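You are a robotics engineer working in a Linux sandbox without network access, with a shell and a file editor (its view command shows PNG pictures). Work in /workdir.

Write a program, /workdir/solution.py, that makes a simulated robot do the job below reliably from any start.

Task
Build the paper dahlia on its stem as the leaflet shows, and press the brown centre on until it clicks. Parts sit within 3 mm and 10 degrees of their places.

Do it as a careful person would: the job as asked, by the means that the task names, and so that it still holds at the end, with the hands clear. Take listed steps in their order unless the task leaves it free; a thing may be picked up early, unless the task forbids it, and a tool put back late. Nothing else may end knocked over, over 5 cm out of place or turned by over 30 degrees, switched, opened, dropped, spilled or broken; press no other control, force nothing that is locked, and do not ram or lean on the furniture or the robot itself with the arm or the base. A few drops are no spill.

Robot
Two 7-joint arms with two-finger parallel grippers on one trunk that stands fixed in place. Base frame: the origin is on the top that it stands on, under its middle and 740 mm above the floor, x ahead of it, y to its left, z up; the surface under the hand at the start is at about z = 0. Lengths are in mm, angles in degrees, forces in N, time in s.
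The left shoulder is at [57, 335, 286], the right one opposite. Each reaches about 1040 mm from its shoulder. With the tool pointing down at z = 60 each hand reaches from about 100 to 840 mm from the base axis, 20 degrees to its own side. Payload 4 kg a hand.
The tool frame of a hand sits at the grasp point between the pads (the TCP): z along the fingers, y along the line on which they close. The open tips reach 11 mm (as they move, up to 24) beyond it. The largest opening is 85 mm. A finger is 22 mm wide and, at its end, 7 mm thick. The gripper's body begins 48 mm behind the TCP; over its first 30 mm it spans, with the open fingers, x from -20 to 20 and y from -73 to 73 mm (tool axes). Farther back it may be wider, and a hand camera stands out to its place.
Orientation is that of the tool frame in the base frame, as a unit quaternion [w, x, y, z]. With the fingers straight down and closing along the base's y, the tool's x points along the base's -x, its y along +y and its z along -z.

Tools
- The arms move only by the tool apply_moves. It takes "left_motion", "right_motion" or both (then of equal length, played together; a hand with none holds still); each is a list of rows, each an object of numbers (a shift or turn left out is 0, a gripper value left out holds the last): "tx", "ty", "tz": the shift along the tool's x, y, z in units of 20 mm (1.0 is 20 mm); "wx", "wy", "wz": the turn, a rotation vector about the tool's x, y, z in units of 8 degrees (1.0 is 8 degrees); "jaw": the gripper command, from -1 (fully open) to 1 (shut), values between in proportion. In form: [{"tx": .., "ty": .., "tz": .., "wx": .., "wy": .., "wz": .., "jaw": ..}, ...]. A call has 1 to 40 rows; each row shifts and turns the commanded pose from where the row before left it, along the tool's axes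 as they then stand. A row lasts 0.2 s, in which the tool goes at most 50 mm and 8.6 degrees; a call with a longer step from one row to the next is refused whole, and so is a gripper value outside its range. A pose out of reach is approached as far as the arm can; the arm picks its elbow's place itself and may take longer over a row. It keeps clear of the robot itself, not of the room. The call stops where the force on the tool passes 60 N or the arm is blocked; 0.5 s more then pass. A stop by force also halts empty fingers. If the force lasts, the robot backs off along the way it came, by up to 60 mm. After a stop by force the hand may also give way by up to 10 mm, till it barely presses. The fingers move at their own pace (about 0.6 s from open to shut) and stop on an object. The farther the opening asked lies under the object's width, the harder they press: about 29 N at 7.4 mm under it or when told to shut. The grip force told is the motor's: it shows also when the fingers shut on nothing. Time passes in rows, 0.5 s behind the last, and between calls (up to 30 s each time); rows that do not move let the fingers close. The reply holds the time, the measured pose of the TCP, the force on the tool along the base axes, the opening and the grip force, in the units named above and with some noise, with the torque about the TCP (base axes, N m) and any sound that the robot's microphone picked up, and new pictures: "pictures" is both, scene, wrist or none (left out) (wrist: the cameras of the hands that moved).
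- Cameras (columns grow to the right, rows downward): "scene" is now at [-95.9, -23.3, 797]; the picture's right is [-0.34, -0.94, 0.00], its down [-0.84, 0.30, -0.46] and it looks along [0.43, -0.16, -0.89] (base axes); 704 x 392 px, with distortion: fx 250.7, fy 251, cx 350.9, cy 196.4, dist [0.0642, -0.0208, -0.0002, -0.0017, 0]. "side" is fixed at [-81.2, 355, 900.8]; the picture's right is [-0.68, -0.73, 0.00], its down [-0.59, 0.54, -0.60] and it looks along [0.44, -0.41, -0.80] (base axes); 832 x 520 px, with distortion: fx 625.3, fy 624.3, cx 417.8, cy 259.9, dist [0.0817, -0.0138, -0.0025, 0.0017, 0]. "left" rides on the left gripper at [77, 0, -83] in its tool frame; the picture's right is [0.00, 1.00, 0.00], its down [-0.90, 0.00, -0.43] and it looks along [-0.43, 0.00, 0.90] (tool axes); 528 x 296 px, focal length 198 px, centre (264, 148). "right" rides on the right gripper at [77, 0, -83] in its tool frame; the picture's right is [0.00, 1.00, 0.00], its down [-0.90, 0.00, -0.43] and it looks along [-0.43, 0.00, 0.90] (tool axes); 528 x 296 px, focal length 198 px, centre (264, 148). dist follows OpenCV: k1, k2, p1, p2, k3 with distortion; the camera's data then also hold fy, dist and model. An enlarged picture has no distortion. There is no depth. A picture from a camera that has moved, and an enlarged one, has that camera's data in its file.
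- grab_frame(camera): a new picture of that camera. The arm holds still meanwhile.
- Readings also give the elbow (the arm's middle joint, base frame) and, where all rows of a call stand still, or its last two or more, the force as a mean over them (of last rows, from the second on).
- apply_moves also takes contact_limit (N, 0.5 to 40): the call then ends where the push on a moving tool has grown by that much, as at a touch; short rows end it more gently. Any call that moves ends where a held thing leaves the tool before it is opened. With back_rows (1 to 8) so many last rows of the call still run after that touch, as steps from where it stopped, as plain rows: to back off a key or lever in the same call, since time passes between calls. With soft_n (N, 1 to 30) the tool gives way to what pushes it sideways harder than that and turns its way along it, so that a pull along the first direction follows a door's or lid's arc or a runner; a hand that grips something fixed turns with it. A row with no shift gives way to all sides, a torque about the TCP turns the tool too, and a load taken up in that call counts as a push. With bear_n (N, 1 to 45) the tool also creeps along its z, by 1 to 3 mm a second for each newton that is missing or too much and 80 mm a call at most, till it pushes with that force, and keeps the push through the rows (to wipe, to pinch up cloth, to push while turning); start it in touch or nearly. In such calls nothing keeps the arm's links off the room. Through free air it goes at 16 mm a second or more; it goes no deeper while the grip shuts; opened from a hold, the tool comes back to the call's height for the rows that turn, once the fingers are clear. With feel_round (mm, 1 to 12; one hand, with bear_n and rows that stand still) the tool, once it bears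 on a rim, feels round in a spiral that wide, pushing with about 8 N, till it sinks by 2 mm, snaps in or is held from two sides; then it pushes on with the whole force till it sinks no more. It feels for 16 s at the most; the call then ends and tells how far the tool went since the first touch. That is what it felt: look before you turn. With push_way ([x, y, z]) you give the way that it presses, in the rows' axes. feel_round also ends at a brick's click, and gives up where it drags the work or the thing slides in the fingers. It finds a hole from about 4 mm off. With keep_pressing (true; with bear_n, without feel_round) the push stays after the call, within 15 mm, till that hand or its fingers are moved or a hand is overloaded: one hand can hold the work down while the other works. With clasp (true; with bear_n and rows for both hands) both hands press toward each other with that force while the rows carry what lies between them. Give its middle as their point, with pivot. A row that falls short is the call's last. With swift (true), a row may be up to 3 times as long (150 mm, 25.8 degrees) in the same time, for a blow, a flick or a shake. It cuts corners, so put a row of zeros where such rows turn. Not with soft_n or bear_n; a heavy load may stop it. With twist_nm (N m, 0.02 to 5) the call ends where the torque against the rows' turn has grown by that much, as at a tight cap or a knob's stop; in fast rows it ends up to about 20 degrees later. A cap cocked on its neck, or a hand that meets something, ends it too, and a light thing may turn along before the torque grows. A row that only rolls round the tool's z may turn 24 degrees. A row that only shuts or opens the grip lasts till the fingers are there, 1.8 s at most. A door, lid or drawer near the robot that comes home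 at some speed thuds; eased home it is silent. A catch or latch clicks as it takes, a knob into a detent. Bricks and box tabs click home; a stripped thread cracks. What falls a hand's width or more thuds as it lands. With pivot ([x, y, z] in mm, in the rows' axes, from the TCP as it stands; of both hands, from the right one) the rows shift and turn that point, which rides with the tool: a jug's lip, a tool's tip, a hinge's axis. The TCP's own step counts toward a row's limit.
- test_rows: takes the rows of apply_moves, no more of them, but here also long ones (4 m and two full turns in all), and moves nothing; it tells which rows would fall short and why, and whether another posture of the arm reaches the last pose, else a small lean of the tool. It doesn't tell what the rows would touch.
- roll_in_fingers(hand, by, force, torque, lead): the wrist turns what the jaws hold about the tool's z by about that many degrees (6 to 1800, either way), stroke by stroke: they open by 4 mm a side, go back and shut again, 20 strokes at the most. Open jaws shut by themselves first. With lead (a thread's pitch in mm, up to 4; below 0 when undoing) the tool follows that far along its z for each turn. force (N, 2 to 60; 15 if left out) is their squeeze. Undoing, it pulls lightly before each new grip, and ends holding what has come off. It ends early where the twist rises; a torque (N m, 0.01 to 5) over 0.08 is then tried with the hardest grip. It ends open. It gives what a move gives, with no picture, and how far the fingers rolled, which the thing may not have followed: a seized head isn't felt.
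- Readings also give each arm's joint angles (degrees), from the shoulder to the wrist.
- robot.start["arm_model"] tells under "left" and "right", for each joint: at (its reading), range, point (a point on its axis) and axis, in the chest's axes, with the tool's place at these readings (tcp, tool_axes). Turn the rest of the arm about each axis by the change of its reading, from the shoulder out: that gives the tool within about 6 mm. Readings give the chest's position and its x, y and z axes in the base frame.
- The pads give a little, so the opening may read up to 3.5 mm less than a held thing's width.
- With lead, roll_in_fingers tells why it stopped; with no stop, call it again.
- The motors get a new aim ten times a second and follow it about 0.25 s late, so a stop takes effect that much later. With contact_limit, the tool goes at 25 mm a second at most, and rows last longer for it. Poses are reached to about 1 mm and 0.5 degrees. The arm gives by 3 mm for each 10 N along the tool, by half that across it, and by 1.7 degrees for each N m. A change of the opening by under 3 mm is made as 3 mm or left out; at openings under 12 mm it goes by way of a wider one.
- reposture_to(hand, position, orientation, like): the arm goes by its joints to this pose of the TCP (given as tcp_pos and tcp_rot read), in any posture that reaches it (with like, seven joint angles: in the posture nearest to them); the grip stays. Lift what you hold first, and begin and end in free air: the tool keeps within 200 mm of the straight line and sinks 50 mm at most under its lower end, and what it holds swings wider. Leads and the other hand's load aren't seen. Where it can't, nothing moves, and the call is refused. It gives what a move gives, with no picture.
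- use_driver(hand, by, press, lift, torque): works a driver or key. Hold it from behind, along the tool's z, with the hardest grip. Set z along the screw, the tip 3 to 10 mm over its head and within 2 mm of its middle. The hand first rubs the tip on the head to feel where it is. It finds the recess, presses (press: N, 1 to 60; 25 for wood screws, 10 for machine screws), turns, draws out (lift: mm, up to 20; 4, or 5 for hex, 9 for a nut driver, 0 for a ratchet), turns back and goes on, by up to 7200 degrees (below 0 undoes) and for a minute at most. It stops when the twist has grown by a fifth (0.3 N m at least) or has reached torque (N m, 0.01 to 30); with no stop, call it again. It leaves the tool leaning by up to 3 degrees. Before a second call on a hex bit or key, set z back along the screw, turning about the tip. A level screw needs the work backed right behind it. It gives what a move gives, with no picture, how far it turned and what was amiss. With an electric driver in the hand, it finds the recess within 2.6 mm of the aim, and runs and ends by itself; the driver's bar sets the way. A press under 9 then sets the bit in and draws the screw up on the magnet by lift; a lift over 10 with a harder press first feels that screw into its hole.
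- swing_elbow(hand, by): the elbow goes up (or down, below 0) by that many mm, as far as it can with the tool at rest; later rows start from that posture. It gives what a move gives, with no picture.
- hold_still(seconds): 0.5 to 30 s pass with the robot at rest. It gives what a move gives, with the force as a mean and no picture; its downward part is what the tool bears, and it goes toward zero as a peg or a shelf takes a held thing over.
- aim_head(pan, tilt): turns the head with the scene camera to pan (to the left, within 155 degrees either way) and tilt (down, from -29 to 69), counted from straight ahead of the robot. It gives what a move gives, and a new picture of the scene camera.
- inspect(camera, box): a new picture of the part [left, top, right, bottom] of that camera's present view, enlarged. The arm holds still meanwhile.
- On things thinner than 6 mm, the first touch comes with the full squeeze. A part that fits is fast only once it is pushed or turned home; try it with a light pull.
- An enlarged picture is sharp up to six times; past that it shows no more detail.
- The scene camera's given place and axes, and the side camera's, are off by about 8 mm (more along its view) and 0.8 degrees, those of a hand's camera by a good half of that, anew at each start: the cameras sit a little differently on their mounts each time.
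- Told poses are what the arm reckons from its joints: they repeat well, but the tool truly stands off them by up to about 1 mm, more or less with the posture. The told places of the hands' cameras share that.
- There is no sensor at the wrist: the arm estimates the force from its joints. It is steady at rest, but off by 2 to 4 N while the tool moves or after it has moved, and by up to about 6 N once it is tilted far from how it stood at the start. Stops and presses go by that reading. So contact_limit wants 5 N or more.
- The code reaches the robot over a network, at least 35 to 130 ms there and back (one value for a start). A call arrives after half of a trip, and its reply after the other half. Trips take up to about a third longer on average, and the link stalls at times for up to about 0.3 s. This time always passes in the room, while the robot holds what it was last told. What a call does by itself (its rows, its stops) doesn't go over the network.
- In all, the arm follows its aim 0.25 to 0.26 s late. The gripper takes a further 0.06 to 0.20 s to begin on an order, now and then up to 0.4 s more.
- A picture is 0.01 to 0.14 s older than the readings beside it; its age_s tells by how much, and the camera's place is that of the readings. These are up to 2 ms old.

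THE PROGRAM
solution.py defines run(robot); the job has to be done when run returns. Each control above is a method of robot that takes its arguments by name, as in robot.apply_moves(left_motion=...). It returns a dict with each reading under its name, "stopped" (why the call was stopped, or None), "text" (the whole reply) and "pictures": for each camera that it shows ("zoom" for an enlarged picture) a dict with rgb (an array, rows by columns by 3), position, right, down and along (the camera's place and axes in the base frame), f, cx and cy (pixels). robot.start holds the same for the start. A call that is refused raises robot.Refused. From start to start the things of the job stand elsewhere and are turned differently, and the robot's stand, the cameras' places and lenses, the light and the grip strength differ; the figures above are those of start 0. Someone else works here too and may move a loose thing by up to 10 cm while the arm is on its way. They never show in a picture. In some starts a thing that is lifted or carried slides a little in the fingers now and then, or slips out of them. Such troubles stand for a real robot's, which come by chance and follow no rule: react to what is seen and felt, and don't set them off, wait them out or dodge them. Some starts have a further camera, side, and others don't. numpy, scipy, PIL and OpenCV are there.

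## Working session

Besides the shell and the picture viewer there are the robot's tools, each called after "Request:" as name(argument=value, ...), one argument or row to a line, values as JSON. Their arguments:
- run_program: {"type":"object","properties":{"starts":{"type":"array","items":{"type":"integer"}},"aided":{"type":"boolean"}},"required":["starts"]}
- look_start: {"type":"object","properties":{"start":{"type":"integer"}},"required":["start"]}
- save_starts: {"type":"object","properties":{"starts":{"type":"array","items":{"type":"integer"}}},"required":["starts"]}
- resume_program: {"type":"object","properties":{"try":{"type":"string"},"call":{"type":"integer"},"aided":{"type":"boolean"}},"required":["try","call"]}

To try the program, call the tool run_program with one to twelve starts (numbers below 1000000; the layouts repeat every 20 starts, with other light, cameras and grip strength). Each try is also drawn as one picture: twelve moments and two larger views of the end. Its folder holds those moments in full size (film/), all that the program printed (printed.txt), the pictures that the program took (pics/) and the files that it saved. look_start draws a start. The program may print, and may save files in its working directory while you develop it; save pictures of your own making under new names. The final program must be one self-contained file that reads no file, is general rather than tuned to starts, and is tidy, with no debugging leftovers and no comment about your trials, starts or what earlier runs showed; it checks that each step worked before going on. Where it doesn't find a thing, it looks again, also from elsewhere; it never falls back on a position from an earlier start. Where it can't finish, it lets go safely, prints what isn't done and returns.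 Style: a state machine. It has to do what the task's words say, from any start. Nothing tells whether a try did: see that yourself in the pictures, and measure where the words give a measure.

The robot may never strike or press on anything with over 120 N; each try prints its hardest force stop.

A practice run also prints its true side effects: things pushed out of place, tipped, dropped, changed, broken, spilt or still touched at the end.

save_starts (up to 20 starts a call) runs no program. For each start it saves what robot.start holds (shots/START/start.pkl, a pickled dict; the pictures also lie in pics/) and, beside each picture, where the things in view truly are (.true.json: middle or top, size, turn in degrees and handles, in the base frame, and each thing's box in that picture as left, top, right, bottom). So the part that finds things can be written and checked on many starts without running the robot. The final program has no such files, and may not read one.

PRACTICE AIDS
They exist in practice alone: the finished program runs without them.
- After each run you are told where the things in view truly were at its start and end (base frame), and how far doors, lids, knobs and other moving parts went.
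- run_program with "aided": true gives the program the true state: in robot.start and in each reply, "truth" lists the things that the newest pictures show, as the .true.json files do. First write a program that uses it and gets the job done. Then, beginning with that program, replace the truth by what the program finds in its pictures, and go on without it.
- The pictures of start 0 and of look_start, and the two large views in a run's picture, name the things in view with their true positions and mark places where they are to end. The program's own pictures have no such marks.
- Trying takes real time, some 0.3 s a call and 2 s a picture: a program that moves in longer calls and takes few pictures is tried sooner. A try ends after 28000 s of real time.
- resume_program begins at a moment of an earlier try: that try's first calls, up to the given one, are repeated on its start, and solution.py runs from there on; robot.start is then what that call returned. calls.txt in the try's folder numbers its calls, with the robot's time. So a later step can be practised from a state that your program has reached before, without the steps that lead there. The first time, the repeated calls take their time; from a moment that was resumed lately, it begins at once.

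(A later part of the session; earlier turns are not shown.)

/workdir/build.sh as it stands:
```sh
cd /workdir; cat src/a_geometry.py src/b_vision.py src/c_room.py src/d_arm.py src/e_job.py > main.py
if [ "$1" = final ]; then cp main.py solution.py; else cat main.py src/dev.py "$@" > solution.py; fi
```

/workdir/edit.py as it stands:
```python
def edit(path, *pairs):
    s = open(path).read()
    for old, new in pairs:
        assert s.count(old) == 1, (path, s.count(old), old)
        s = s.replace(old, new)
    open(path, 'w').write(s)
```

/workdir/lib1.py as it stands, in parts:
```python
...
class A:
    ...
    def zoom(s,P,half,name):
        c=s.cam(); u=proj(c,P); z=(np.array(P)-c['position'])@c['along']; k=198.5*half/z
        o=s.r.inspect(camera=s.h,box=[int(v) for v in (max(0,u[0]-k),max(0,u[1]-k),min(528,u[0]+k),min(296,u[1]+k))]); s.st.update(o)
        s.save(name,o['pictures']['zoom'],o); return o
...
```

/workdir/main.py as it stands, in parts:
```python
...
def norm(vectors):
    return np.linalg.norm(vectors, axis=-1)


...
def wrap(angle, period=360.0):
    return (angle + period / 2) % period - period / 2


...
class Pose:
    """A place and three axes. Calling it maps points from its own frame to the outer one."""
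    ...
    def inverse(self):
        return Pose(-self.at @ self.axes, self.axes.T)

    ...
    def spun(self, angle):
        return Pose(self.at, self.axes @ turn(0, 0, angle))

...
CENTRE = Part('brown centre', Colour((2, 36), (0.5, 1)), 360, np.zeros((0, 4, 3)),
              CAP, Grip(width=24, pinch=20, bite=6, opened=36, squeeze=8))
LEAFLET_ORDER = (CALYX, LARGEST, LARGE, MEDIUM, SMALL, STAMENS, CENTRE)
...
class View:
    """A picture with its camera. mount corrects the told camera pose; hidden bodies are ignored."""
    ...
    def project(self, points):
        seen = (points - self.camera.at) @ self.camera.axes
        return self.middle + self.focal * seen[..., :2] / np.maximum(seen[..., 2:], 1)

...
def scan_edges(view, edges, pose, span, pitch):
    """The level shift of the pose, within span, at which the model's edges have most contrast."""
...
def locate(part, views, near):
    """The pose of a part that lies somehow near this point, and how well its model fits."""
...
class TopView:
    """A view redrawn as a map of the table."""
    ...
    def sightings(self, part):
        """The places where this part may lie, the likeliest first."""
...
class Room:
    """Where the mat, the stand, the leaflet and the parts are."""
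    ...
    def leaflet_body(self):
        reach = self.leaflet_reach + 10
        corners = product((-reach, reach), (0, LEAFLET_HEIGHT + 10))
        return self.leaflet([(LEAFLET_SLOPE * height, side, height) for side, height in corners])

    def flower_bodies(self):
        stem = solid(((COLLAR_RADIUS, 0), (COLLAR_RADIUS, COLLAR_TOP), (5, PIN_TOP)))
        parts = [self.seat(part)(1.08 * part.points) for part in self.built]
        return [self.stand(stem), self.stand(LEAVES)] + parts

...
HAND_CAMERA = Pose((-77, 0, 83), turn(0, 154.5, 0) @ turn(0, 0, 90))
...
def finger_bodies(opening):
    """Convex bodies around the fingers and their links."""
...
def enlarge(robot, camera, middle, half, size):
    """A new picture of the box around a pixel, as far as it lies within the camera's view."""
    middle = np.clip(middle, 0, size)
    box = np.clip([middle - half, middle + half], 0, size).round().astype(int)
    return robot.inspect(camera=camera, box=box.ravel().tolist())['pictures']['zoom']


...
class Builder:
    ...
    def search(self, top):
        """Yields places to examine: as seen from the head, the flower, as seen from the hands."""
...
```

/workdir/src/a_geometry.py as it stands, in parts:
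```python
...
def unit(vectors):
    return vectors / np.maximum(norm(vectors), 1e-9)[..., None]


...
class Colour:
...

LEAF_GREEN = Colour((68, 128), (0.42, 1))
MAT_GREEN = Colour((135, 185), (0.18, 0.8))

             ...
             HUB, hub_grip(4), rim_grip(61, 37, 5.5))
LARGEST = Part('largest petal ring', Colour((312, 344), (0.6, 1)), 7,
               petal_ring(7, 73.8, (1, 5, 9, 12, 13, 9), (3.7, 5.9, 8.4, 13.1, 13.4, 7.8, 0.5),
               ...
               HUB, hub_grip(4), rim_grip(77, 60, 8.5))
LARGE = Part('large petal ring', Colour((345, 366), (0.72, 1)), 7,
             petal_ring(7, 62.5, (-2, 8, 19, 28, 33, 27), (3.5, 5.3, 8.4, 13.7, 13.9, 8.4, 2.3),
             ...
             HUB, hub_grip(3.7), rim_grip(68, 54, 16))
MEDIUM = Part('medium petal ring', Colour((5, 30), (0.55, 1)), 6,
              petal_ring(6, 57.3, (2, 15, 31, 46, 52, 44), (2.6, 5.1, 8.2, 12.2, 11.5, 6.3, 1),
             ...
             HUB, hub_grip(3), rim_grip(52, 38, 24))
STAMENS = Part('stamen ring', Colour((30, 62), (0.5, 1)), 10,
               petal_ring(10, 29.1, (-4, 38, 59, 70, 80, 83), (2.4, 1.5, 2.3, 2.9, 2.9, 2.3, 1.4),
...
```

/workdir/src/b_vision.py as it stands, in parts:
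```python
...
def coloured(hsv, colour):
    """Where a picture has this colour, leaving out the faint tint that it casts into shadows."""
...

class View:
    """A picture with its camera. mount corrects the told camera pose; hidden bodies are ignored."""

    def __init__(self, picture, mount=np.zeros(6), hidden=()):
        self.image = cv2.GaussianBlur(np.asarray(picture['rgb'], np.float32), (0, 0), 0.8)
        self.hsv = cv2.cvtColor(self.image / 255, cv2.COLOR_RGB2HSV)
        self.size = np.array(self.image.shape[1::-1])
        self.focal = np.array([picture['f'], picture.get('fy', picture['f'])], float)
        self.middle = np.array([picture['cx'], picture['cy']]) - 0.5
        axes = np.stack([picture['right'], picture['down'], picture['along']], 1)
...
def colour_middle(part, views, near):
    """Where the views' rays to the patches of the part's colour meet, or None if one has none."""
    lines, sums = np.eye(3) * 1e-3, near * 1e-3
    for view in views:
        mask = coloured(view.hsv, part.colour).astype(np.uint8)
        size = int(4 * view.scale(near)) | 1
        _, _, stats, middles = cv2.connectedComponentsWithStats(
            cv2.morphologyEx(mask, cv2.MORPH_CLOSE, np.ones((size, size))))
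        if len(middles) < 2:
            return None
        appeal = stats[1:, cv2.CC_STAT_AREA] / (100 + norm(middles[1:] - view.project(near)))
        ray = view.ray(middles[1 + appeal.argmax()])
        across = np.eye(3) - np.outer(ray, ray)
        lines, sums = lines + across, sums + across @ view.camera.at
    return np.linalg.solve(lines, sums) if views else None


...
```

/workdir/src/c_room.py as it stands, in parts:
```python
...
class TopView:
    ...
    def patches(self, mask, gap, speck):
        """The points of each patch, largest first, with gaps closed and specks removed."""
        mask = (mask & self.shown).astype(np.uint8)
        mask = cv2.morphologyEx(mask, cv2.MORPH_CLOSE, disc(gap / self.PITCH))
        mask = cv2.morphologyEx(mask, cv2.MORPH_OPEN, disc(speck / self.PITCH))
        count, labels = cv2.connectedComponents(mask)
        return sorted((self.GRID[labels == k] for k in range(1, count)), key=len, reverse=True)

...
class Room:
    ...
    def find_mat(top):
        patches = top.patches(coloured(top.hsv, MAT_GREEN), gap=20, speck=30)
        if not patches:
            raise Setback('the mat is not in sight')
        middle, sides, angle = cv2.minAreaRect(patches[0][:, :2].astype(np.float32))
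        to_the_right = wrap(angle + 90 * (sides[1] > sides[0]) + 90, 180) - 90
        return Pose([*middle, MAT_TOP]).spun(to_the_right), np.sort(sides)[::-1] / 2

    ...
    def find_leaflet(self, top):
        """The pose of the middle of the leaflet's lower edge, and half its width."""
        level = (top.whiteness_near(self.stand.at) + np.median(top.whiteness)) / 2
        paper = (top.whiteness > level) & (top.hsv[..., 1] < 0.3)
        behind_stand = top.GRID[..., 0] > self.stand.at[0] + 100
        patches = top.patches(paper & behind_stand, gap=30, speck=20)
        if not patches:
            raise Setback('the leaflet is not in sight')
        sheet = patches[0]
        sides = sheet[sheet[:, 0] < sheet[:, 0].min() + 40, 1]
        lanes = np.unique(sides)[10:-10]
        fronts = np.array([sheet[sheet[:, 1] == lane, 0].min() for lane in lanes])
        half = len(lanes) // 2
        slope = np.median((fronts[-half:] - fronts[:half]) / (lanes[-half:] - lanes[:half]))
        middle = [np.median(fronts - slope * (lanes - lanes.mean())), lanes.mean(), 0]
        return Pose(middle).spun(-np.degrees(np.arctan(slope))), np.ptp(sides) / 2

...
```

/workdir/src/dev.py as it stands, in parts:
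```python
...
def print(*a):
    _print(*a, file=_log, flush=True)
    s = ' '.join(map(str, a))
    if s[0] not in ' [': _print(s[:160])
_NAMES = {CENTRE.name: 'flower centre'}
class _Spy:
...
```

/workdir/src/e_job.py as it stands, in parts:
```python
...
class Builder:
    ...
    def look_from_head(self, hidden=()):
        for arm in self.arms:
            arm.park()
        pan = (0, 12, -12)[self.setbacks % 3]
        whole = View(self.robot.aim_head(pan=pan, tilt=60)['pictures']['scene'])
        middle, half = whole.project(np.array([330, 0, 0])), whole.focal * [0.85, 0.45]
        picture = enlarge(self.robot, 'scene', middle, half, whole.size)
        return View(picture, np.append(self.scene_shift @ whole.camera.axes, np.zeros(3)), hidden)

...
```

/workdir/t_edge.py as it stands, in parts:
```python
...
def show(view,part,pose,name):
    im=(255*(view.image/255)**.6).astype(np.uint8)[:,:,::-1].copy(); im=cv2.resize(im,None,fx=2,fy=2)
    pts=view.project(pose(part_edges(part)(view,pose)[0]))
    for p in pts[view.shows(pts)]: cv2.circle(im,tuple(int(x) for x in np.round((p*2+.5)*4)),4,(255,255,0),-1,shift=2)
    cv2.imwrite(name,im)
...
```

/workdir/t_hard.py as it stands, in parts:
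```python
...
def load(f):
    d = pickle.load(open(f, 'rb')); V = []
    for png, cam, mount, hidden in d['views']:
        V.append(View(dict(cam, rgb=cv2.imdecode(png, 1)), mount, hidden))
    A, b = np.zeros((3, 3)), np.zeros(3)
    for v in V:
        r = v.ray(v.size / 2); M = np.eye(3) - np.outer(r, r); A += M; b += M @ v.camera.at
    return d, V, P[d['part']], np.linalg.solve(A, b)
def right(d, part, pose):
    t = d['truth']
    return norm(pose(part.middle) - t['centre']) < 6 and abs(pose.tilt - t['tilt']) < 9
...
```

Request:
save_starts(
  starts=[920,921,922,923,924,925,926,927,928,929,930,931,932,933,934,935,936,937,938,939],
)

```text
shots/920: start.pkl, pics/000_scene.true.json, pics/000_right.true.json, pics/000_left.true.json, pics/000_side.true.json
shots/921: start.pkl, pics/000_scene.true.json, pics/000_right.true.json, pics/000_left.true.json, pics/000_side.true.json
shots/922: start.pkl, pics/000_scene.true.json, pics/000_right.true.json, pics/000_left.true.json, pics/000_side.true.json
shots/923: start.pkl, pics/000_scene.true.json, pics/000_right.true.json, pics/000_left.true.json, pics/000_side.true.json
shots/924: start.pkl, pics/000_scene.true.json, pics/000_right.true.json, pics/000_left.true.json, pics/000_side.true.json
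shots/925: start.pkl, pics/000_scene.true.json, pics/000_right.true.json, pics/000_left.true.json, pics/000_side.true.json
shots/926: start.pkl, pics/000_scene.true.json, pics/000_right.true.json, pics/000_left.true.json, pics/000_side.true.json
shots/927: start.pkl, pics/000_scene.true.json, pics/000_right.true.json, pics/000_left.true.json, pics/000_side.true.json
shots/928: start.pkl, pics/000_scene.true.json, pics/000_right.true.json, pics/000_left.true.json, pics/000_side.true.json
shots/929: start.pkl, pics/000_scene.true.json, pics/000_right.true.json, pics/000_left.true.json, pics/000_side.true.json
shots/930: start.pkl, pics/000_scene.true.json, pics/000_right.true.json, pics/000_left.true.json, pics/000_side.true.json
shots/931: start.pkl, pics/000_scene.true.json, pics/000_right.true.json, pics/000_left.true.json, pics/000_side.true.json
shots/932: start.pkl, pics/000_scene.true.json, pics/000_right.true.json, pics/000_left.true.json, pics/000_side.true.json
shots/933: start.pkl, pics/000_scene.true.json, pics/000_right.true.json, pics/000_left.true.json, pics/000_side.true.json
shots/934: start.pkl, pics/000_scene.true.json, pics/000_right.true.json, pics/000_left.true.json, pics/000_side.true.json
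shots/935: start.pkl, pics/000_scene.true.json, pics/000_right.true.json, pics/000_left.true.json, pics/000_side.true.json
shots/936: start.pkl, pics/000_scene.true.json, pics/000_right.true.json, pics/000_left.true.json, pics/000_side.true.json
shots/937: start.pkl, pics/000_scene.true.json, pics/000_right.true.json, pics/000_left.true.json, pics/000_side.true.json
shots/938: start.pkl, pics/000_scene.true.json, pics/000_right.true.json, pics/000_left.true.json, pics/000_side.true.json
shots/939: start.pkl, pics/000_scene.true.json, pics/000_right.true.json, pics/000_left.true.json, pics/000_side.true.json
```

```bash
cd /workdir && ls shots | wc -l; ls shots/900/pics; python3 -c "
import json; d=json.load(open('shots/900/pics/000_scene.true.json')); print(str(d)[:700])"; cat t_room.py | head -30
```

```text
60
000_left.json
000_left.png
000_left.true.json
000_right.json
000_right.png
000_right.true.json
000_scene.json
000_scene.png
000_scene.true.json
000_side.json
000_side.png
000_side.true.json
{'time_s': 0.0, 'things': [{'name': 'calyx', 'centre': [235.0, -197.0, 14.0], 'size': [112.0, 98.0, 10.0], 'yaw': 175.0, 'tilt': 0, 'foot_top_z': [9.0, 19.0], 'box': [386, 192, 425, 231]}, {'name': 'largest petal ring', 'centre': [415.0, 152.0, 16.0], 'size': [156.0, 158.0, 13.0], 'yaw': -90.0, 'tilt': 0, 'foot_top_z': [9.0, 22.0], 'box': [243, 143, 299, 192]}, {'name': 'large petal ring', 'centre': [422.0, -237.0, 20.0], 'size': [133.0, 135.0, 22.0], 'yaw': -90.0, 'tilt': 0, 'foot_top_z': [9.0, 31.0], 'box': [383, 130, 430, 169]}, {'name': 'medium petal ring', 'centre': [234.0, 262.0, 24.0], 'size': [112.0, 105.0, 30.0], 'yaw': -35.0, 'tilt': 0, 'foot_top_z': [9.0, 39.0], 'box': [202, 208, 
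exec(open('/workdir/main.py').read())
import pickle,json,glob
np.set_printoptions(precision=0,suppress=True)
ims=[]
for R in ('010_start7','010_start11'):
    v=View(pickle.load(open(f'/workdir/runs/{R}/scene1.pkl','rb'))); r=Room(v)
    print(r.mat.at,r.mat.yaw,r.mat_reach,r.stand.at,r.leaflet.at,r.leaflet.yaw,r.leaflet_reach)
    v=View(pickle.load(open(f'/workdir/runs/{R}/scene1.pkl','rb')),hidden=[r.leaflet_body(),*r.flower_bodies()]); t=TopView(v)
    print([t.sightings(p) for p in LEAFLET_ORDER])
    for h,k in (('left',0),('right',0),('left',7)):
        d=pickle.load(open(f'/workdir/runs/{R}/cal_{h}_{k}.pkl','rb')); v=View(d,np.load(f'/workdir/runs/{R}/mount_{h}.npy'),[Pose([315,-25 if '7' in R else -75,9]).spun(-90)(LEAVES)])
        ims.append((v.image*(.6+.4*v.usable[...,None]))[:,:,::-1])
cv2.imwrite('/workdir/pics/m1.png',np.vstack([np.hstack(ims[:3]),np.hstack(ims[3:])]))
```

```bash
cd /workdir && cat > t_hue2.py <<'EOF'
from main import *
import json, glob, collections
np.set_printoptions(precision=1, suppress=True, linewidth=200)
N = {p.name: p for p in LEAFLET_ORDER}; N['flower centre'] = CENTRE
S = collections.defaultdict(list)
for f in sorted(glob.glob('shots/*/pics/000_*.true.json')):
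    cam = f.split('_')[-1].split('.')[0]
    im = cv2.GaussianBlur(cv2.imread(f.replace('.true.json', '.png'))[:, :, ::-1].astype(np.float32), (0, 0), 0.6)
    hsv = cv2.cvtColor(im / 255, cv2.COLOR_RGB2HSV)
    for t in json.load(open(f))['things']:
        l, tp, r, b = t['box']
        if l < 1 or tp < 1 or r > im.shape[1] - 2 or b > im.shape[0] - 2 or r - l < 8: continue
        if t['name'] in N:
            part = N[t['name']]; cx, cy, w, h = (l + r) / 2, (tp + b) / 2, (r - l) / 4.5, (b - tp) / 4.5
            px = hsv[int(cy - h):int(cy + h) + 1, int(cx - w):int(cx + w) + 1].reshape(-1, 3)
            mid = np.mean(part.colour.hue); hh = wrap(px[:, 0] - mid) + mid
            ok = (np.abs(hh - mid) < 40) & (px[:, 1] > 0.8 * part.colour.saturation[0])
            if ok.mean() > 0.4: S[t['name'], 'hand' if cam in ('left', 'right') else 'far'].append((np.median(hh[ok]), np.median(px[ok, 1]), np.median(px[ok, 2])))
        elif 'board' in t['name'] and cam == 'scene':
            px = hsv[tp:b, l:r].reshape(-1, 3); ok = (px[:, 0] > 110) & (px[:, 0] < 200) & (px[:, 1] > 0.2)
            S['mat', 'far'].append(tuple(np.median(px[ok], 0)))
for k in sorted(S):
    a = np.array(S[k]); print(k, len(a), 'hue', np.percentile(a[:, 0], [0, 2, 50, 98, 100]), 'sat', np.round(np.percentile(a[:, 1], [0, 2, 50, 98, 100]), 2).tolist(), 'val', np.round(np.percentile(a[:, 2], [0, 50, 100]), 2).tolist())
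EOF
python3 t_hue2.py
```

```text
Traceback (most recent call last):
  File "/workdir/t_hue2.py", line 11, in <module>
    l, tp, r, b = t['box']
                  ~^^^^^^^
KeyError: 'box'
```

```bash
cd /workdir && sed -i "s/        l, tp, r, b = t\['box'\]/        if 'box' not in t: continue\n        l, tp, r, b = t['box']/" t_hue2.py && python3 t_hue2.py
```

```text
('calyx', 'far') 120 hue [ 91.9  94.2 103.3 110.7 113.3] sat [0.56, 0.59, 0.7, 0.79, 0.8] val [0.17, 0.32, 0.49]
('calyx', 'hand') 4 hue [ 98.4  98.5 101.2 101.7 101.7] sat [0.7, 0.7, 0.71, 0.8, 0.8] val [0.25, 0.34, 0.46]
('flower centre', 'far') 111 hue [15.2 16.8 21.7 26.3 27.3] sat [0.8, 0.84, 0.91, 0.95, 0.96] val [0.16, 0.27, 0.49]
('flower centre', 'hand') 69 hue [12.5 14.2 23.5 28.5 28.5] sat [0.84, 0.85, 0.9, 0.95, 0.97] val [0.11, 0.33, 0.55]
('large petal ring', 'far') 119 hue [350.9 351.6 354.3 357.5 358. ] sat [0.83, 0.93, 0.96, 0.97, 0.98] val [0.36, 0.55, 0.82]
('large petal ring', 'hand') 90 hue [348.9 349.8 353.1 356.3 356.7] sat [0.91, 0.91, 0.94, 0.97, 0.98] val [0.31, 0.63, 0.89]
('largest petal ring', 'far') 119 hue [327.8 329.5 334.6 340.3 341.7] sat [0.95, 0.95, 0.96, 0.97, 0.98] val [0.32, 0.49, 0.66]
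('largest petal ring', 'hand') 86 hue [327.3 327.6 332.6 338.8 341.1] sat [0.93, 0.94, 0.96, 0.97, 0.98] val [0.31, 0.55, 0.78]
('mat', 'far') 60 hue [138.2 140.6 159.2 171.5 173.5] sat [0.35, 0.36, 0.47, 0.55, 0.55] val [0.15, 0.24, 0.35]
('medium petal ring', 'far') 120 hue [14.3 15.9 17.2 19.1 19.6] sat [0.73, 0.77, 0.83, 0.9, 0.9] val [0.48, 0.71, 0.93]
('small petal ring', 'far') 119 hue [344.8 347.2 356.6 364.6 366.1] sat [0.31, 0.32, 0.39, 0.46, 0.48] val [0.43, 0.66, 0.89]
('small petal ring', 'hand') 12 hue [353.4 353.6 357.1 363.6 364.1] sat [0.33, 0.33, 0.42, 0.54, 0.55] val [0.51, 0.6, 0.81]
('stamen ring', 'far') 111 hue [38.8 41.  45.  48.8 49.4] sat [0.81, 0.85, 0.91, 0.94, 0.95] val [0.37, 0.55, 0.83]
```

```bash
cd /workdir && ls runs/034_start152/pics | head -5; cat runs/034_start152/pics/$(ls runs/034_start152/pics | grep zoom.json | head -1); cat > t_cast.py <<'EOF'
import main, json, glob, sys, re, collections
from main import *
np.set_printoptions(precision=0, suppress=True, linewidth=200)
N = {p.name: p for p in LEAFLET_ORDER}; N['flower centre'] = CENTRE
def truth(k):
    out = {}
    for f in glob.glob('shots/%d/pics/*.true.json' % (900 + k % 20)):
        for t in json.load(open(f))['things']: out[t['name']] = t
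    return out
runs = [r for r in sorted(glob.glob('runs/*')) if int(r[5:8]) >= 17 and glob.glob(r + '/pics/*zoom.png') and 'survey' in open(r + '/log.txt').read(300)] if 1 else []
bad = collections.Counter(); leaf = []
for r in runs:
    k = int(r.split('start')[1]); T = truth(k)
    f = sorted(glob.glob(r + '/pics/*zoom.png'))[0]; c = json.load(open(f[:-3] + 'json')); rgb = cv2.imread(f)[:, :, ::-1].astype(float)
    for name, g in dict(plain=(1, 1, 1), warm=(1.07, 1, .93), cold=(.93, 1, 1.07), green=(.96, 1.05, .96), pink=(1.04, .95, 1.04)).items():
        if len(sys.argv) > 1 and name not in sys.argv[1:]: continue
        c['rgb'] = np.clip(rgb * g, 0, 255); why = []
        try:
            room = Room(View(c))
        except Setback as e:
            print(r, name, e); bad[name, 'room'] += 1; continue
        e = room.stand.at - T['dahlia stem stand']['centre']
        if norm(e[:2]) > 25 or abs(wrap(room.stand.yaw + 90)) > 2.5: why.append('stand %s yaw %.1f' % (e[:2], room.stand.yaw))
        if np.abs(room.mat_reach - [368, 148]).max() > 25: why.append('mat %s' % room.mat_reach)
        if name == 'plain': leaf.append([*(room.leaflet.at - T['dahlia leaflet']['centre'] - e)[:2], room.leaflet_reach, wrap(room.leaflet.yaw - T['dahlia leaflet']['yaw'] - 90), wrap(room.stand.yaw + 90)])
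        for i, part in enumerate(LEAFLET_ORDER):
            top = TopView(View(c, hidden=[room.leaflet_body(), *room.flower_bodies()])) if i == 0 else top
            t = next(v for n, v in T.items() if N.get(n) is part); s = top.sightings(part)
            ranks = [j for j, p in enumerate(s) if norm((p - t['centre'] - e)[:2]) < 30]
            if not ranks or ranks[0] > 0: why.append('%s %s/%d' % (part.name.split()[0], ranks, len(s)))
        if why: print(r[5:], name, why); bad[name] += 1
print(len(runs), bad); np.set_printoptions(precision=1)
if leaf: print('leaflet dx dy reach dyaw | matyaw\n', np.percentile(leaf, [0, 5, 50, 95, 100], axis=0))
EOF
time python3 t_cast.py 2>&1 | tail -70
```

```text
000_left.json
000_left.png
000_right.json
000_right.png
000_scene.json
{"position": [-88.0, -0.0, 800.4], "right": [-0.0005, -1.0, 0.0], "down": [-0.8652, 0.0004, -0.5014], "along": [0.5014, -0.0002, -0.8652], "f": 428.3, "cx": 351.3, "cy": 177.5, "age_s": 0.029}Traceback (most recent call last):
  File "/workdir/t_cast.py", line 10, in <module>
    runs = [r for r in sorted(glob.glob('runs/*')) if int(r[5:8]) >= 17 and glob.glob(r + '/pics/*zoom.png') and 'survey' in open(r + '/log.txt').read(300)] if 1 else []
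                                                                                                                             ~~~~^^^^^^^^^^^^^^^^
FileNotFoundError: [Errno 2] No such file or directory: 'runs/017_start31/log.txt'
real	0m0.446s
user	0m0.558s
sys	0m0.053s
```

```bash
cd /workdir && sed -i "s/^runs = .*/runs = [r for r in sorted(glob.glob('runs\/*')) if int(r[5:8]) in (*range(12, 23), *range(34, 99)) and glob.glob(r + '\/pics\/*zoom.png') and abs(json.load(open(sorted(glob.glob(r + '\/pics\/*zoom.json'))[0]))['position'][2] - 800) < 15]/" t_cast.py; time python3 t_cast.py 2>&1 | tail -70
```

```text
021_start104 green ['stamen []/0']
021_start104 pink ['stamen []/0']
021_start105 warm ['stand [-3. -4.] yaw -94.6', 'mat [157.  93.]']
021_start108 plain ['mat [267. 153.]']
021_start108 warm ['mat [265. 151.]']
021_start108 green ['stand [240. -92.] yaw -90.0', 'mat [497. 254.]', 'calyx []/2', 'largest []/1', 'large []/1', 'medium []/1', 'small []/2', 'stamen []/2', 'brown []/4']
021_start108 pink ['mat [265. 151.]']
021_start109 green ['mat [518. 253.]']
021_start111 green ['stand [228. -95.] yaw -90.0', 'mat [625. 276.]', 'calyx []/2', 'largest []/1', 'large []/1', 'medium []/1', 'small []/1', 'stamen []/3', 'brown []/3']
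021_start113 warm ['stand [24. -9.] yaw -90.8', 'mat [255. 153.]', 'brown [1]/4']
021_start113 pink ['stand [23. -9.] yaw -89.8']
021_start115 plain ['mat [268. 150.]']
runs/021_start115 warm the stand is not in sight
021_start115 green ['mat [267. 149.]']
021_start115 pink ['mat [267. 149.]']
021_start116 warm ['brown [1]/2']
021_start116 green ['stand [220. -80.] yaw -90.0', 'mat [443. 245.]', 'calyx []/2', 'largest []/1', 'large []/1', 'medium []/1', 'small []/2', 'stamen []/2', 'brown []/3']
021_start116 pink ['small [1]/3']
021_start119 warm ['mat [269. 150.]']
021_start119 green ['stand [ 9. -1.] yaw -76.0', 'mat [421. 227.]']
021_start119 pink ['mat [270. 151.]']
021_start120 green ['stand [ 243. -101.] yaw -90.0', 'mat [497. 244.]', 'calyx []/2', 'largest []/1', 'large []/1', 'medium []/1', 'small []/3', 'stamen []/2', 'brown []/5']
022_start121 cold ['mat [484. 196.]']
022_start121 green ['stand [ 237. -118.] yaw -90.0', 'mat [639. 246.]', 'calyx []/2', 'largest []/1', 'large []/1', 'medium []/1', 'small []/2', 'stamen []/2', 'brown []/4']
022_start122 plain ['mat [268. 152.]']
022_start122 warm ['mat [253. 127.]']
022_start122 green ['mat [268. 150.]']
022_start123 warm ['mat [268. 149.]']
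022_start123 green ['stand [222. -86.] yaw -90.0', 'mat [471. 249.]', 'calyx []/2', 'largest []/1', 'large []/1', 'medium []/1', 'small []/2', 'stamen []/2', 'brown []/3']
022_start126 warm ['brown [2]/5']
022_start126 green ['mat [467. 198.]']
022_start127 green ['mat [639. 329.]']
022_start130 plain ['mat [249. 145.]', 'stamen [1]/4']
runs/022_start130 warm the mat is not in sight
022_start130 cold ['mat [263. 148.]']
022_start130 green ['mat [234. 144.]', 'stamen [1]/4']
022_start130 pink ['mat [254. 146.]']
022_start132 warm ['stamen [1]/4']
022_start132 green ['stand [14. -7.] yaw -85.9', 'mat [413. 165.]']
022_start134 plain ['mat [393. 161.]']
022_start134 green ['mat [639. 329.]']
022_start135 plain ['mat [268. 150.]']
022_start135 warm ['mat [242. 137.]']
022_start135 green ['mat [266. 150.]']
022_start135 pink ['mat [267. 150.]']
022_start136 warm ['brown [1]/4']
022_start136 green ['stand [205. -51.] yaw -90.0', 'mat [612. 329.]', 'calyx []/2', 'largest []/1', 'large []/1', 'medium []/1', 'small []/2', 'stamen []/1', 'brown []/3']
034_start141 warm ['brown [3]/12']
034_start143 green ['mat [632. 265.]']
034_start143 pink ['mat [247. 149.]']
034_start145 plain ['mat [391. 179.]']
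034_start145 warm ['mat [394. 171.]']
034_start145 green ['stand [240. -38.] yaw -90.0', 'mat [639. 329.]', 'calyx []/2', 'largest []/1', 'large []/1', 'medium []/1', 'small []/2', 'stamen []/2', 'brown []/2']
034_start147 green ['mat [639. 277.]']
034_start149 green ['stand [232. -99.] yaw -90.0', 'mat [639. 279.]', 'calyx []/2', 'largest []/1', 'large []/1', 'medium []/1', 'small []/1', 'stamen []/3', 'brown []/3']
034_start152 plain ['stamen [1]/4', 'brown [1]/4']
034_start152 warm ['mat [242. 142.]', 'small [1]/3', 'brown [1]/4']
034_start152 green ['stamen [1]/4']
034_start152 pink ['small [2]/6', 'brown [1]/4']
runs/034_start154 warm the stand is not in sight
034_start157 warm ['brown [1]/2']
034_start157 green ['stand [227. -60.] yaw -90.0', 'mat [504. 275.]', 'calyx []/2', 'largest []/1', 'large []/1', 'medium []/1', 'small []/2', 'stamen []/2', 'brown []/3']
034_start158 green ['stand [247. -68.] yaw -87.3', 'mat [402. 207.]', 'calyx []/2', 'largest []/1', 'large []/1', 'medium []/1', 'small []/1', 'stamen []/3', 'brown []/4']
68 Counter({'green': 51, 'warm': 32, 'pink': 22, 'plain': 13, 'cold': 12, ('warm', 'room'): 5, ('green', 'room'): 2})
leaflet dx dy reach dyaw | matyaw
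 [[-108.1  -34.   210.    -1.6   -1.5]
 [-105.8  -31.4  211.    -1.1   -0.9]
 [ -99.   -19.2  216.     0.     0. ]
 [ -95.1    1.   219.7    1.     1.1]
 [ -89.2    4.5  221.     1.5    1.5]]
real	0m39.345s
user	0m38.649s
sys	0m3.336s
```

```bash
cd /workdir && cat > t_wb.py <<'EOF'
exec(open('t_cast.py').read().split('bad =')[0])
np.set_printoptions(precision=2)
def gains(rgb):
    px = rgb.reshape(-1, 3).astype(np.float32)
    low = px.min(1); pale = px[(low > np.percentile(low, 93)) & (px.max(1) < 250)]
    w = np.median(pale / pale.mean(1, keepdims=True), 0); return 1 / w
S = collections.defaultdict(list); ims = []
for r in runs:
    k = int(r.split('start')[1]); T = truth(k)
    f = sorted(glob.glob(r + '/pics/*zoom.png'))[0]; c = json.load(open(f[:-3] + 'json')); rgb = cv2.imread(f)[:, :, ::-1].astype(float)
    g = gains(rgb); S['gain'].append(g); c['rgb'] = rgb; v = View(c); room = Room(v); e = room.stand.at - T['dahlia stem stand']['centre']; e[2] = 0
    for nm, gg in (('raw', 1), ('wb', g)):
        c['rgb'] = rgb * gg; top = TopView(View(c))
        m = np.abs(top.GRID[..., :2] - (np.array(T['dahlia project board']['centre']) + e)[:2]) - [148, 368]; m = m.max(-1)
        on = (m < -10) & top.shown & (top.hsv[..., 0] > 115) & (top.hsv[..., 0] < 200)
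        off = (m > 15) & (m < 45) & top.shown & (top.GRID[..., 0] < 450)
        S['mat', nm].append([*np.percentile(top.hsv[on][:, 0], [5, 50, 95]), *np.percentile(top.hsv[on][:, 1], [5, 50, 95])])
        S['table', nm].append([*np.percentile(top.hsv[off][:, 0], [15, 50, 85]), *np.percentile(top.hsv[off][:, 1], [5, 50, 90])])
        for n, p in N.items():
            if n in T:
                px = top.hsv[norm(top.GRID[..., :2] - (np.array(T[n]['centre']) + e)[:2]) < p.radius * .7 + 5]; mid = np.mean(p.colour.hue); hh = wrap(px[:, 0] - mid) + mid
                ok = (np.abs(hh - mid) < 35) & (px[:, 1] > 0.8 * p.colour.saturation[0])
                if ok.sum() > 20: S[n, nm].append([*np.percentile(hh[ok], [5, 50, 95]), *np.percentile(px[ok, 1], [5, 50, 95])])
    if k in (152, 130, 145, 108): 
        im = 255 * (rgb * g / 255) ** .7
        cv2.polylines(im, [cv2.convexHull(v.project(room.leaflet_body()).astype(np.int32))], True, (0, 0, 255)); ims.append(np.clip(im, 0, 255)[:, :, ::-1].astype(np.uint8))
print(np.percentile(S.pop('gain'), [0, 50, 100], axis=0))
for k in sorted(S):
    a = np.array(S[k]); print('%-28s' % str(k), 'hue %.0f [%.0f %.0f] %.0f  sat %.2f [%.2f %.2f] %.2f' % (a[:, 0].min(), a[:, 1].min(), a[:, 1].max(), a[:, 2].max(), a[:, 3].min(), a[:, 4].min(), a[:, 4].max(), a[:, 5].max()))
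h = min(i.shape[0] for i in ims); w = min(i.shape[1] for i in ims); ims = [i[:h, :w] for i in ims]
cv2.imwrite('pics/m.png', np.vstack([np.hstack(ims[:2]), np.hstack(ims[2:4])]))
EOF
python3 t_wb.py
```

```text
[[0.9  0.97 0.97]
 [0.96 0.99 1.06]
 [1.06 1.   1.14]]
('calyx', 'raw')             hue 87 [89 104] 130  sat 0.36 [0.67 0.79] 0.95
('calyx', 'wb')              hue 90 [93 103] 129  sat 0.39 [0.66 0.78] 0.95
('flower centre', 'raw')     hue 13 [17 29] 43  sat 0.43 [0.81 0.94] 0.99
('flower centre', 'wb')      hue 13 [17 28] 42  sat 0.43 [0.83 0.93] 0.99
('large petal ring', 'raw')  hue 348 [349 356] 359  sat 0.75 [0.90 0.96] 0.98
('large petal ring', 'wb')   hue 348 [349 354] 357  sat 0.74 [0.90 0.96] 0.98
('largest petal ring', 'raw') hue 326 [327 343] 345  sat 0.80 [0.95 0.97] 0.99
('largest petal ring', 'wb') hue 329 [330 338] 340  sat 0.79 [0.95 0.97] 0.99
('mat', 'raw')               hue 129 [138 172] 175  sat 0.24 [0.32 0.55] 0.64
('mat', 'wb')                hue 146 [156 173] 176  sat 0.28 [0.36 0.53] 0.62
('medium petal ring', 'raw') hue 12 [15 20] 23  sat 0.63 [0.77 0.89] 0.94
('medium petal ring', 'wb')  hue 12 [15 20] 23  sat 0.61 [0.76 0.86] 0.92
('small petal ring', 'raw')  hue 340 [343 364] 371  sat 0.20 [0.28 0.48] 0.53
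('small petal ring', 'wb')   hue 345 [348 353] 364  sat 0.18 [0.31 0.42] 0.49
('stamen ring', 'raw')       hue 37 [41 52] 67  sat 0.42 [0.70 0.91] 0.96
('stamen ring', 'wb')        hue 40 [44 49] 67  sat 0.44 [0.69 0.91] 0.96
('table', 'raw')             hue 29 [38 210] 218  sat 0.01 [0.02 0.24] 0.77
('table', 'wb')              hue 110 [193 212] 221  sat 0.02 [0.07 0.19] 0.74
```

View /workdir/pics/m.png

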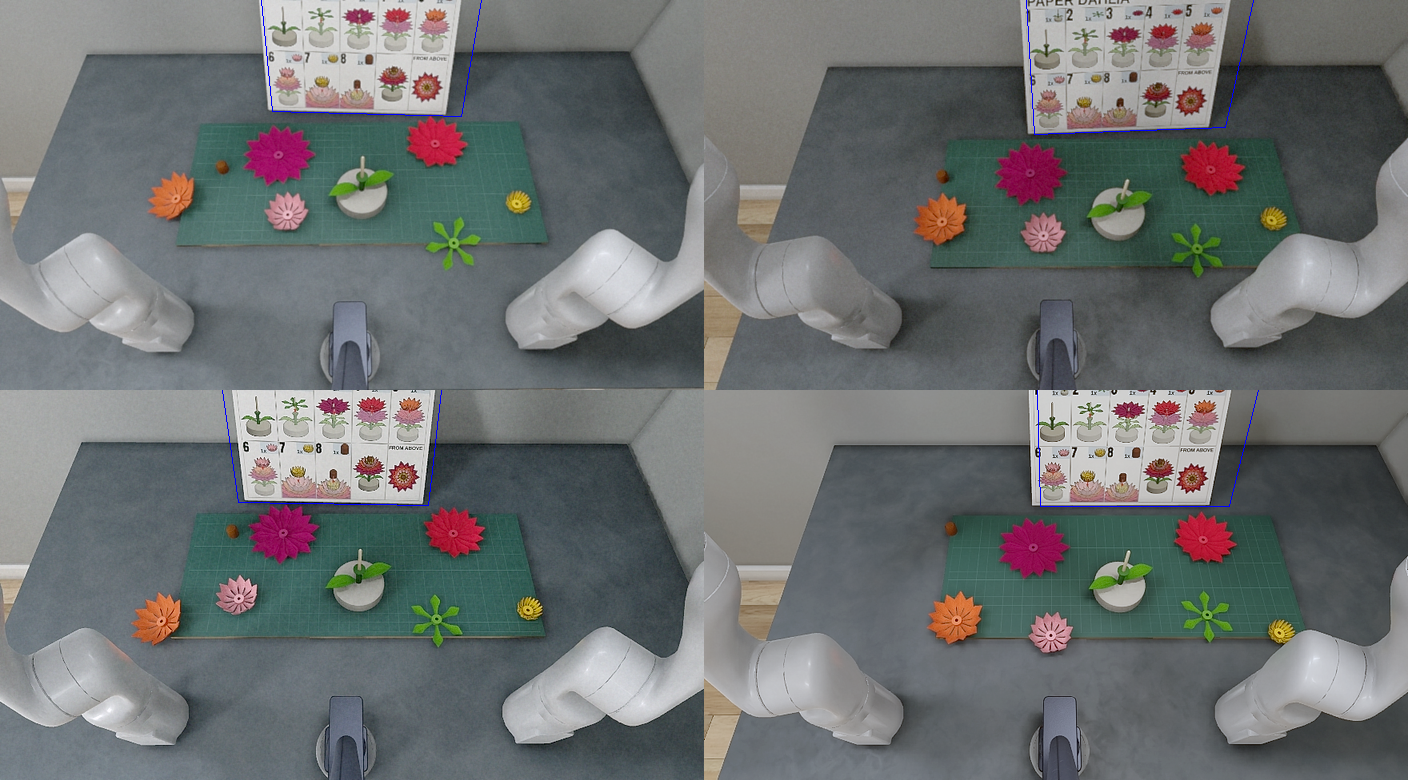

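```bash
cd /workdir && cp -r src src_v6 && python3 - <<'EOF'
from edit import edit
edit('src/b_vision.py',
 ('''class View:
''', '''def white_balanced(picture):
    """The picture without the colour cast that its palest things show."""
    rgb = np.asarray(picture['rgb'], np.float32)
    paleness = rgb.min(2) * (rgb.max(2) < 250)
    tint = np.median(unit(rgb[paleness >= np.percentile(paleness, 93)]), 0)
    return {**picture, 'rgb': rgb * tint.mean() / tint}


class View:
'''),
 ("""        mask = coloured(view.hsv, part.colour).astype(np.uint8)
        size""", """        mask = (coloured(view.hsv, part.colour) * view.usable).astype(np.uint8)
        size"""))
edit('src/a_geometry.py',
 ("LEAF_GREEN = Colour((68, 128), (0.42, 1))", "LEAF_GREEN = Colour((68, 123), (0.42, 1))"),
 ("MAT_GREEN = Colour((135, 185), (0.18, 0.8))", "MAT_GREEN = Colour((132, 186), (0.23, 0.8))"),
 ("Colour((312, 344), (0.6, 1))", "Colour((315, 348), (0.6, 1))"),
 ("Colour((345, 366), (0.72, 1))", "Colour((344, 365), (0.72, 1))"),
 ("Colour((5, 30), (0.55, 1))", "Colour((3, 29), (0.55, 1))"),
 ("Colour((30, 62), (0.5, 1))", "Colour((27, 62), (0.5, 1))"))
edit('src/c_room.py',
 ("""        middle, sides, angle = cv2.minAreaRect(patches[0][:, :2].astype(np.float32))
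""", """        pieces = np.vstack([patch for patch in patches if len(patch) > len(patches[0]) / 10])
        middle, sides, angle = cv2.minAreaRect(pieces[:, :2].astype(np.float32))
"""),
 ("""        half = len(lanes) // 2
""", """        half, centre = len(lanes) // 2, (sides.min() + sides.max()) / 2
"""),
 ("""(lanes - lanes.mean())), lanes.mean(), 0]""", """(lanes - centre)), centre, 0]"""))
edit('src/e_job.py',
 ("""        picture = enlarge(self.robot, 'scene', middle, half, whole.size)
""", """        picture = white_balanced(enlarge(self.robot, 'scene', middle, half, whole.size))
"""))
edit('t_cast.py', ("c['rgb'] = np.clip(rgb * g, 0, 255); why = []", "c['rgb'] = np.clip(rgb * g, 0, 255); c = white_balanced(c); why = []"),
 ("pink=(1.04, .95, 1.04))", "pink=(1.04, .95, 1.04), dark=(.6, .6, .6), bright=(1.35, 1.35, 1.35))"))
EOF
sh build.sh; python3 t_cast.py 2>&1 | tail -50
```

```text
017_start44 plain ['stamen []/0']
017_start44 warm ['stamen []/0']
017_start44 cold ['stamen []/0']
017_start44 green ['stamen []/0']
017_start44 pink ['stamen []/0']
017_start44 dark ['stamen []/0']
017_start44 bright ['stamen []/0']
019_start87 plain ['stand [-22.  12.] yaw -89.8']
019_start87 warm ['stand [-22.  12.] yaw -89.8']
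019_start87 cold ['stand [-22.  12.] yaw -89.8']
019_start87 green ['stand [-22.  12.] yaw -89.8']
019_start87 pink ['stand [-22.  12.] yaw -89.8']
019_start87 dark ['stand [-22.  12.] yaw -89.8']
021_start104 plain ['stamen []/0']
021_start104 warm ['stamen []/0']
021_start104 cold ['stamen []/0']
021_start104 green ['stamen []/0']
021_start104 pink ['stamen []/0']
021_start104 dark ['stamen []/0']
021_start104 bright ['stamen []/0']
021_start113 plain ['stand [ 23. -10.] yaw -89.8']
021_start113 warm ['stand [ 23. -10.] yaw -90.0']
021_start113 cold ['stand [ 23. -10.] yaw -90.0']
021_start113 green ['stand [ 23. -10.] yaw -89.8']
021_start113 pink ['stand [ 23. -10.] yaw -90.0']
021_start113 dark ['stand [ 23. -10.] yaw -89.8']
021_start113 bright ['stand [ 23. -10.] yaw -89.8', 'stamen [1]/2']
68 Counter({'plain': 4, 'warm': 4, 'cold': 4, 'green': 4, 'pink': 4, 'dark': 4, 'bright': 3})
leaflet dx dy reach dyaw | matyaw
 [[-107.5   -7.   210.    -1.5   -1.3]
 [-105.3   -5.1  211.    -1.2   -0.9]
 [ -99.5   -0.6  216.     0.     0. ]
 [ -95.3    4.8  219.7    1.     0.7]
 [ -90.2    7.9  222.     1.6    1.6]]
```

```bash
cd /workdir && cat > t_hard2.py <<'EOF'
from t_hard import *
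import main
hard = pickle.load(open('hard.pkl', 'rb'))
hard = [f for i, f in enumerate(hard) if '143' not in f or i % 2]
for f in hard:
    d, V, part, lead = load(f); t = time.time(); p, s = locate(part, V, lead)
    print(f[5:-4], '%.2f' % s, right(d, part, p), p(part.middle), '%.0f' % p.tilt, d['truth']['centre'], d['truth']['tilt'], '%.1fs' % (time.time() - t))
EOF
python3 t_hard2.py
cat > t_scan.py <<'EOF'
exec(open('t_cast.py').read().split('bad =')[0])
import os
rng = np.random.RandomState(0); E = []; n = 0
for r in runs:
    if not os.path.exists(r + '/log.txt'): continue
    L = open(r + '/log.txt').read(); m = re.search(r'stand (\[.*?\]) from', L)
    st = np.array(eval(m[1])); rough = np.array([float(x) for x in re.search(r'stand \[(.*?)\] leaflet', L)[1].split()]); E.append(norm(st - rough))
    f = sorted(glob.glob(r + '/pics/*zoom.png'))[1]; c = json.load(open(f[:-3] + 'json')); c['rgb'] = cv2.imread(f)[:, :, ::-1]
    hand = Pose(c['position'], np.stack([c['right'], c['down'], c['along']], 1)) @ HAND_CAMERA.inverse()
    v = View(c, hidden=[hand(b) for b in finger_bodies(85)])
    for k in range(2):
        g = Pose(st + [*rng.uniform(-38, 38, 2), 0]).spun(-90); p = scan_edges(v, stand_edges, g, 50, 2); n += 1
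        if norm(p.at - st) > 12: print(r, p.at - st)
print(n, np.sort(E))
EOF
python3 t_scan.py
```

```text
012_start31/d049_examine_stamen 0.65 True [ 225.2 -369.7   19.2] 1 [224.0, -370.0, 21.0] 0 1.9s
012_start31/d055_examine_stamen 0.66 True [311.9 -78.2 168.2] 32 [310.0, -79.0, 169.0] 31 1.8s
018_start51/d054_examine_stamen 0.64 True [ 229.9 -368.1   18.1] 0 [229.0, -368.0, 21.0] 0 1.9s
019_start82/d032_examine_medium 0.66 True [237.2 119.9  36.8] 39 [237.0, 120.0, 38.0] 38 1.3s
019_start82/d036_examine_medium 0.62 True [237.3 120.   37. ] 38 [237.0, 120.0, 38.0] 38 1.3s
019_start83/d028_examine_medium 0.60 True [284.   20.2  38.2] 44 [283.0, 19.0, 40.0] 44 1.4s
022_start135/d024_examine_large 0.79 True [ 327.4 -115.5   73.3] 74 [327.0, -116.0, 71.0] 74 1.4s
031_start82/d001_examine_medium 0.61 True [237.5 119.9  36.3] 38 [237.0, 120.0, 38.0] 38 1.3s
034_start143/d007_examine_calyx 0.91 True [ 289.9 -111.9   52.8] 52 [289.0, -111.0, 54.0] 53 1.0s
034_start143/d009_examine_calyx 0.90 True [ 290.1 -111.8   53. ] 52 [289.0, -111.0, 54.0] 53 1.1s
034_start143/d013_examine_calyx 0.92 True [ 290.1 -111.5   53.3] 53 [289.0, -111.0, 54.0] 53 1.1s
034_start143/d030_examine_calyx 0.90 True [ 290.2 -111.9   52.6] 52 [289.0, -111.0, 54.0] 53 1.1s
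034_start143/d038_examine_calyx 0.91 True [ 289.1 -110.5   53.3] 52 [289.0, -111.0, 54.0] 53 1.1s
034_start143/d044_examine_calyx 0.90 True [ 290.  -111.8   52.5] 52 [289.0, -111.0, 54.0] 53 1.1s
034_start143/d048_examine_calyx 0.84 True [ 289.2 -110.4   53.5] 52 [289.0, -111.0, 54.0] 53 1.1s
034_start143/d058_examine_calyx 0.92 True [ 290.  -111.7   53.3] 52 [289.0, -111.0, 54.0] 53 1.1s
034_start152/d007_examine_largest 0.92 True [414.9  56.7  16. ] 1 [415.0, 52.0, 16.0] 0 1.4s
034_start152/d008_examine_largest 0.87 True [415.1  56.7  15.6] 1 [415.0, 52.0, 16.0] 0 1.4s
034_start157/d004_examine_calyx 0.98 True [274.6 -74.   36.7] 29 [276.0, -74.0, 37.0] 29 1.1s
034_start157/d005_examine_calyx 0.98 True [274.4 -74.   36.6] 29 [276.0, -74.0, 37.0] 29 1.0s
112 [ 2.  2.  3.  3.  3.  5.  5.  5.  5.  5.  5.  5.  5.  6.  6.  6.  7.  7.  7.  8.  8.  8.  8.  8.  9.  9.  9.  9. 10. 10. 10. 11. 11. 12. 12. 12. 12. 13. 13. 14. 15. 15. 16. 17. 17. 18. 18. 19. 19.
 19. 19. 21. 21. 22. 24. 24.]
```

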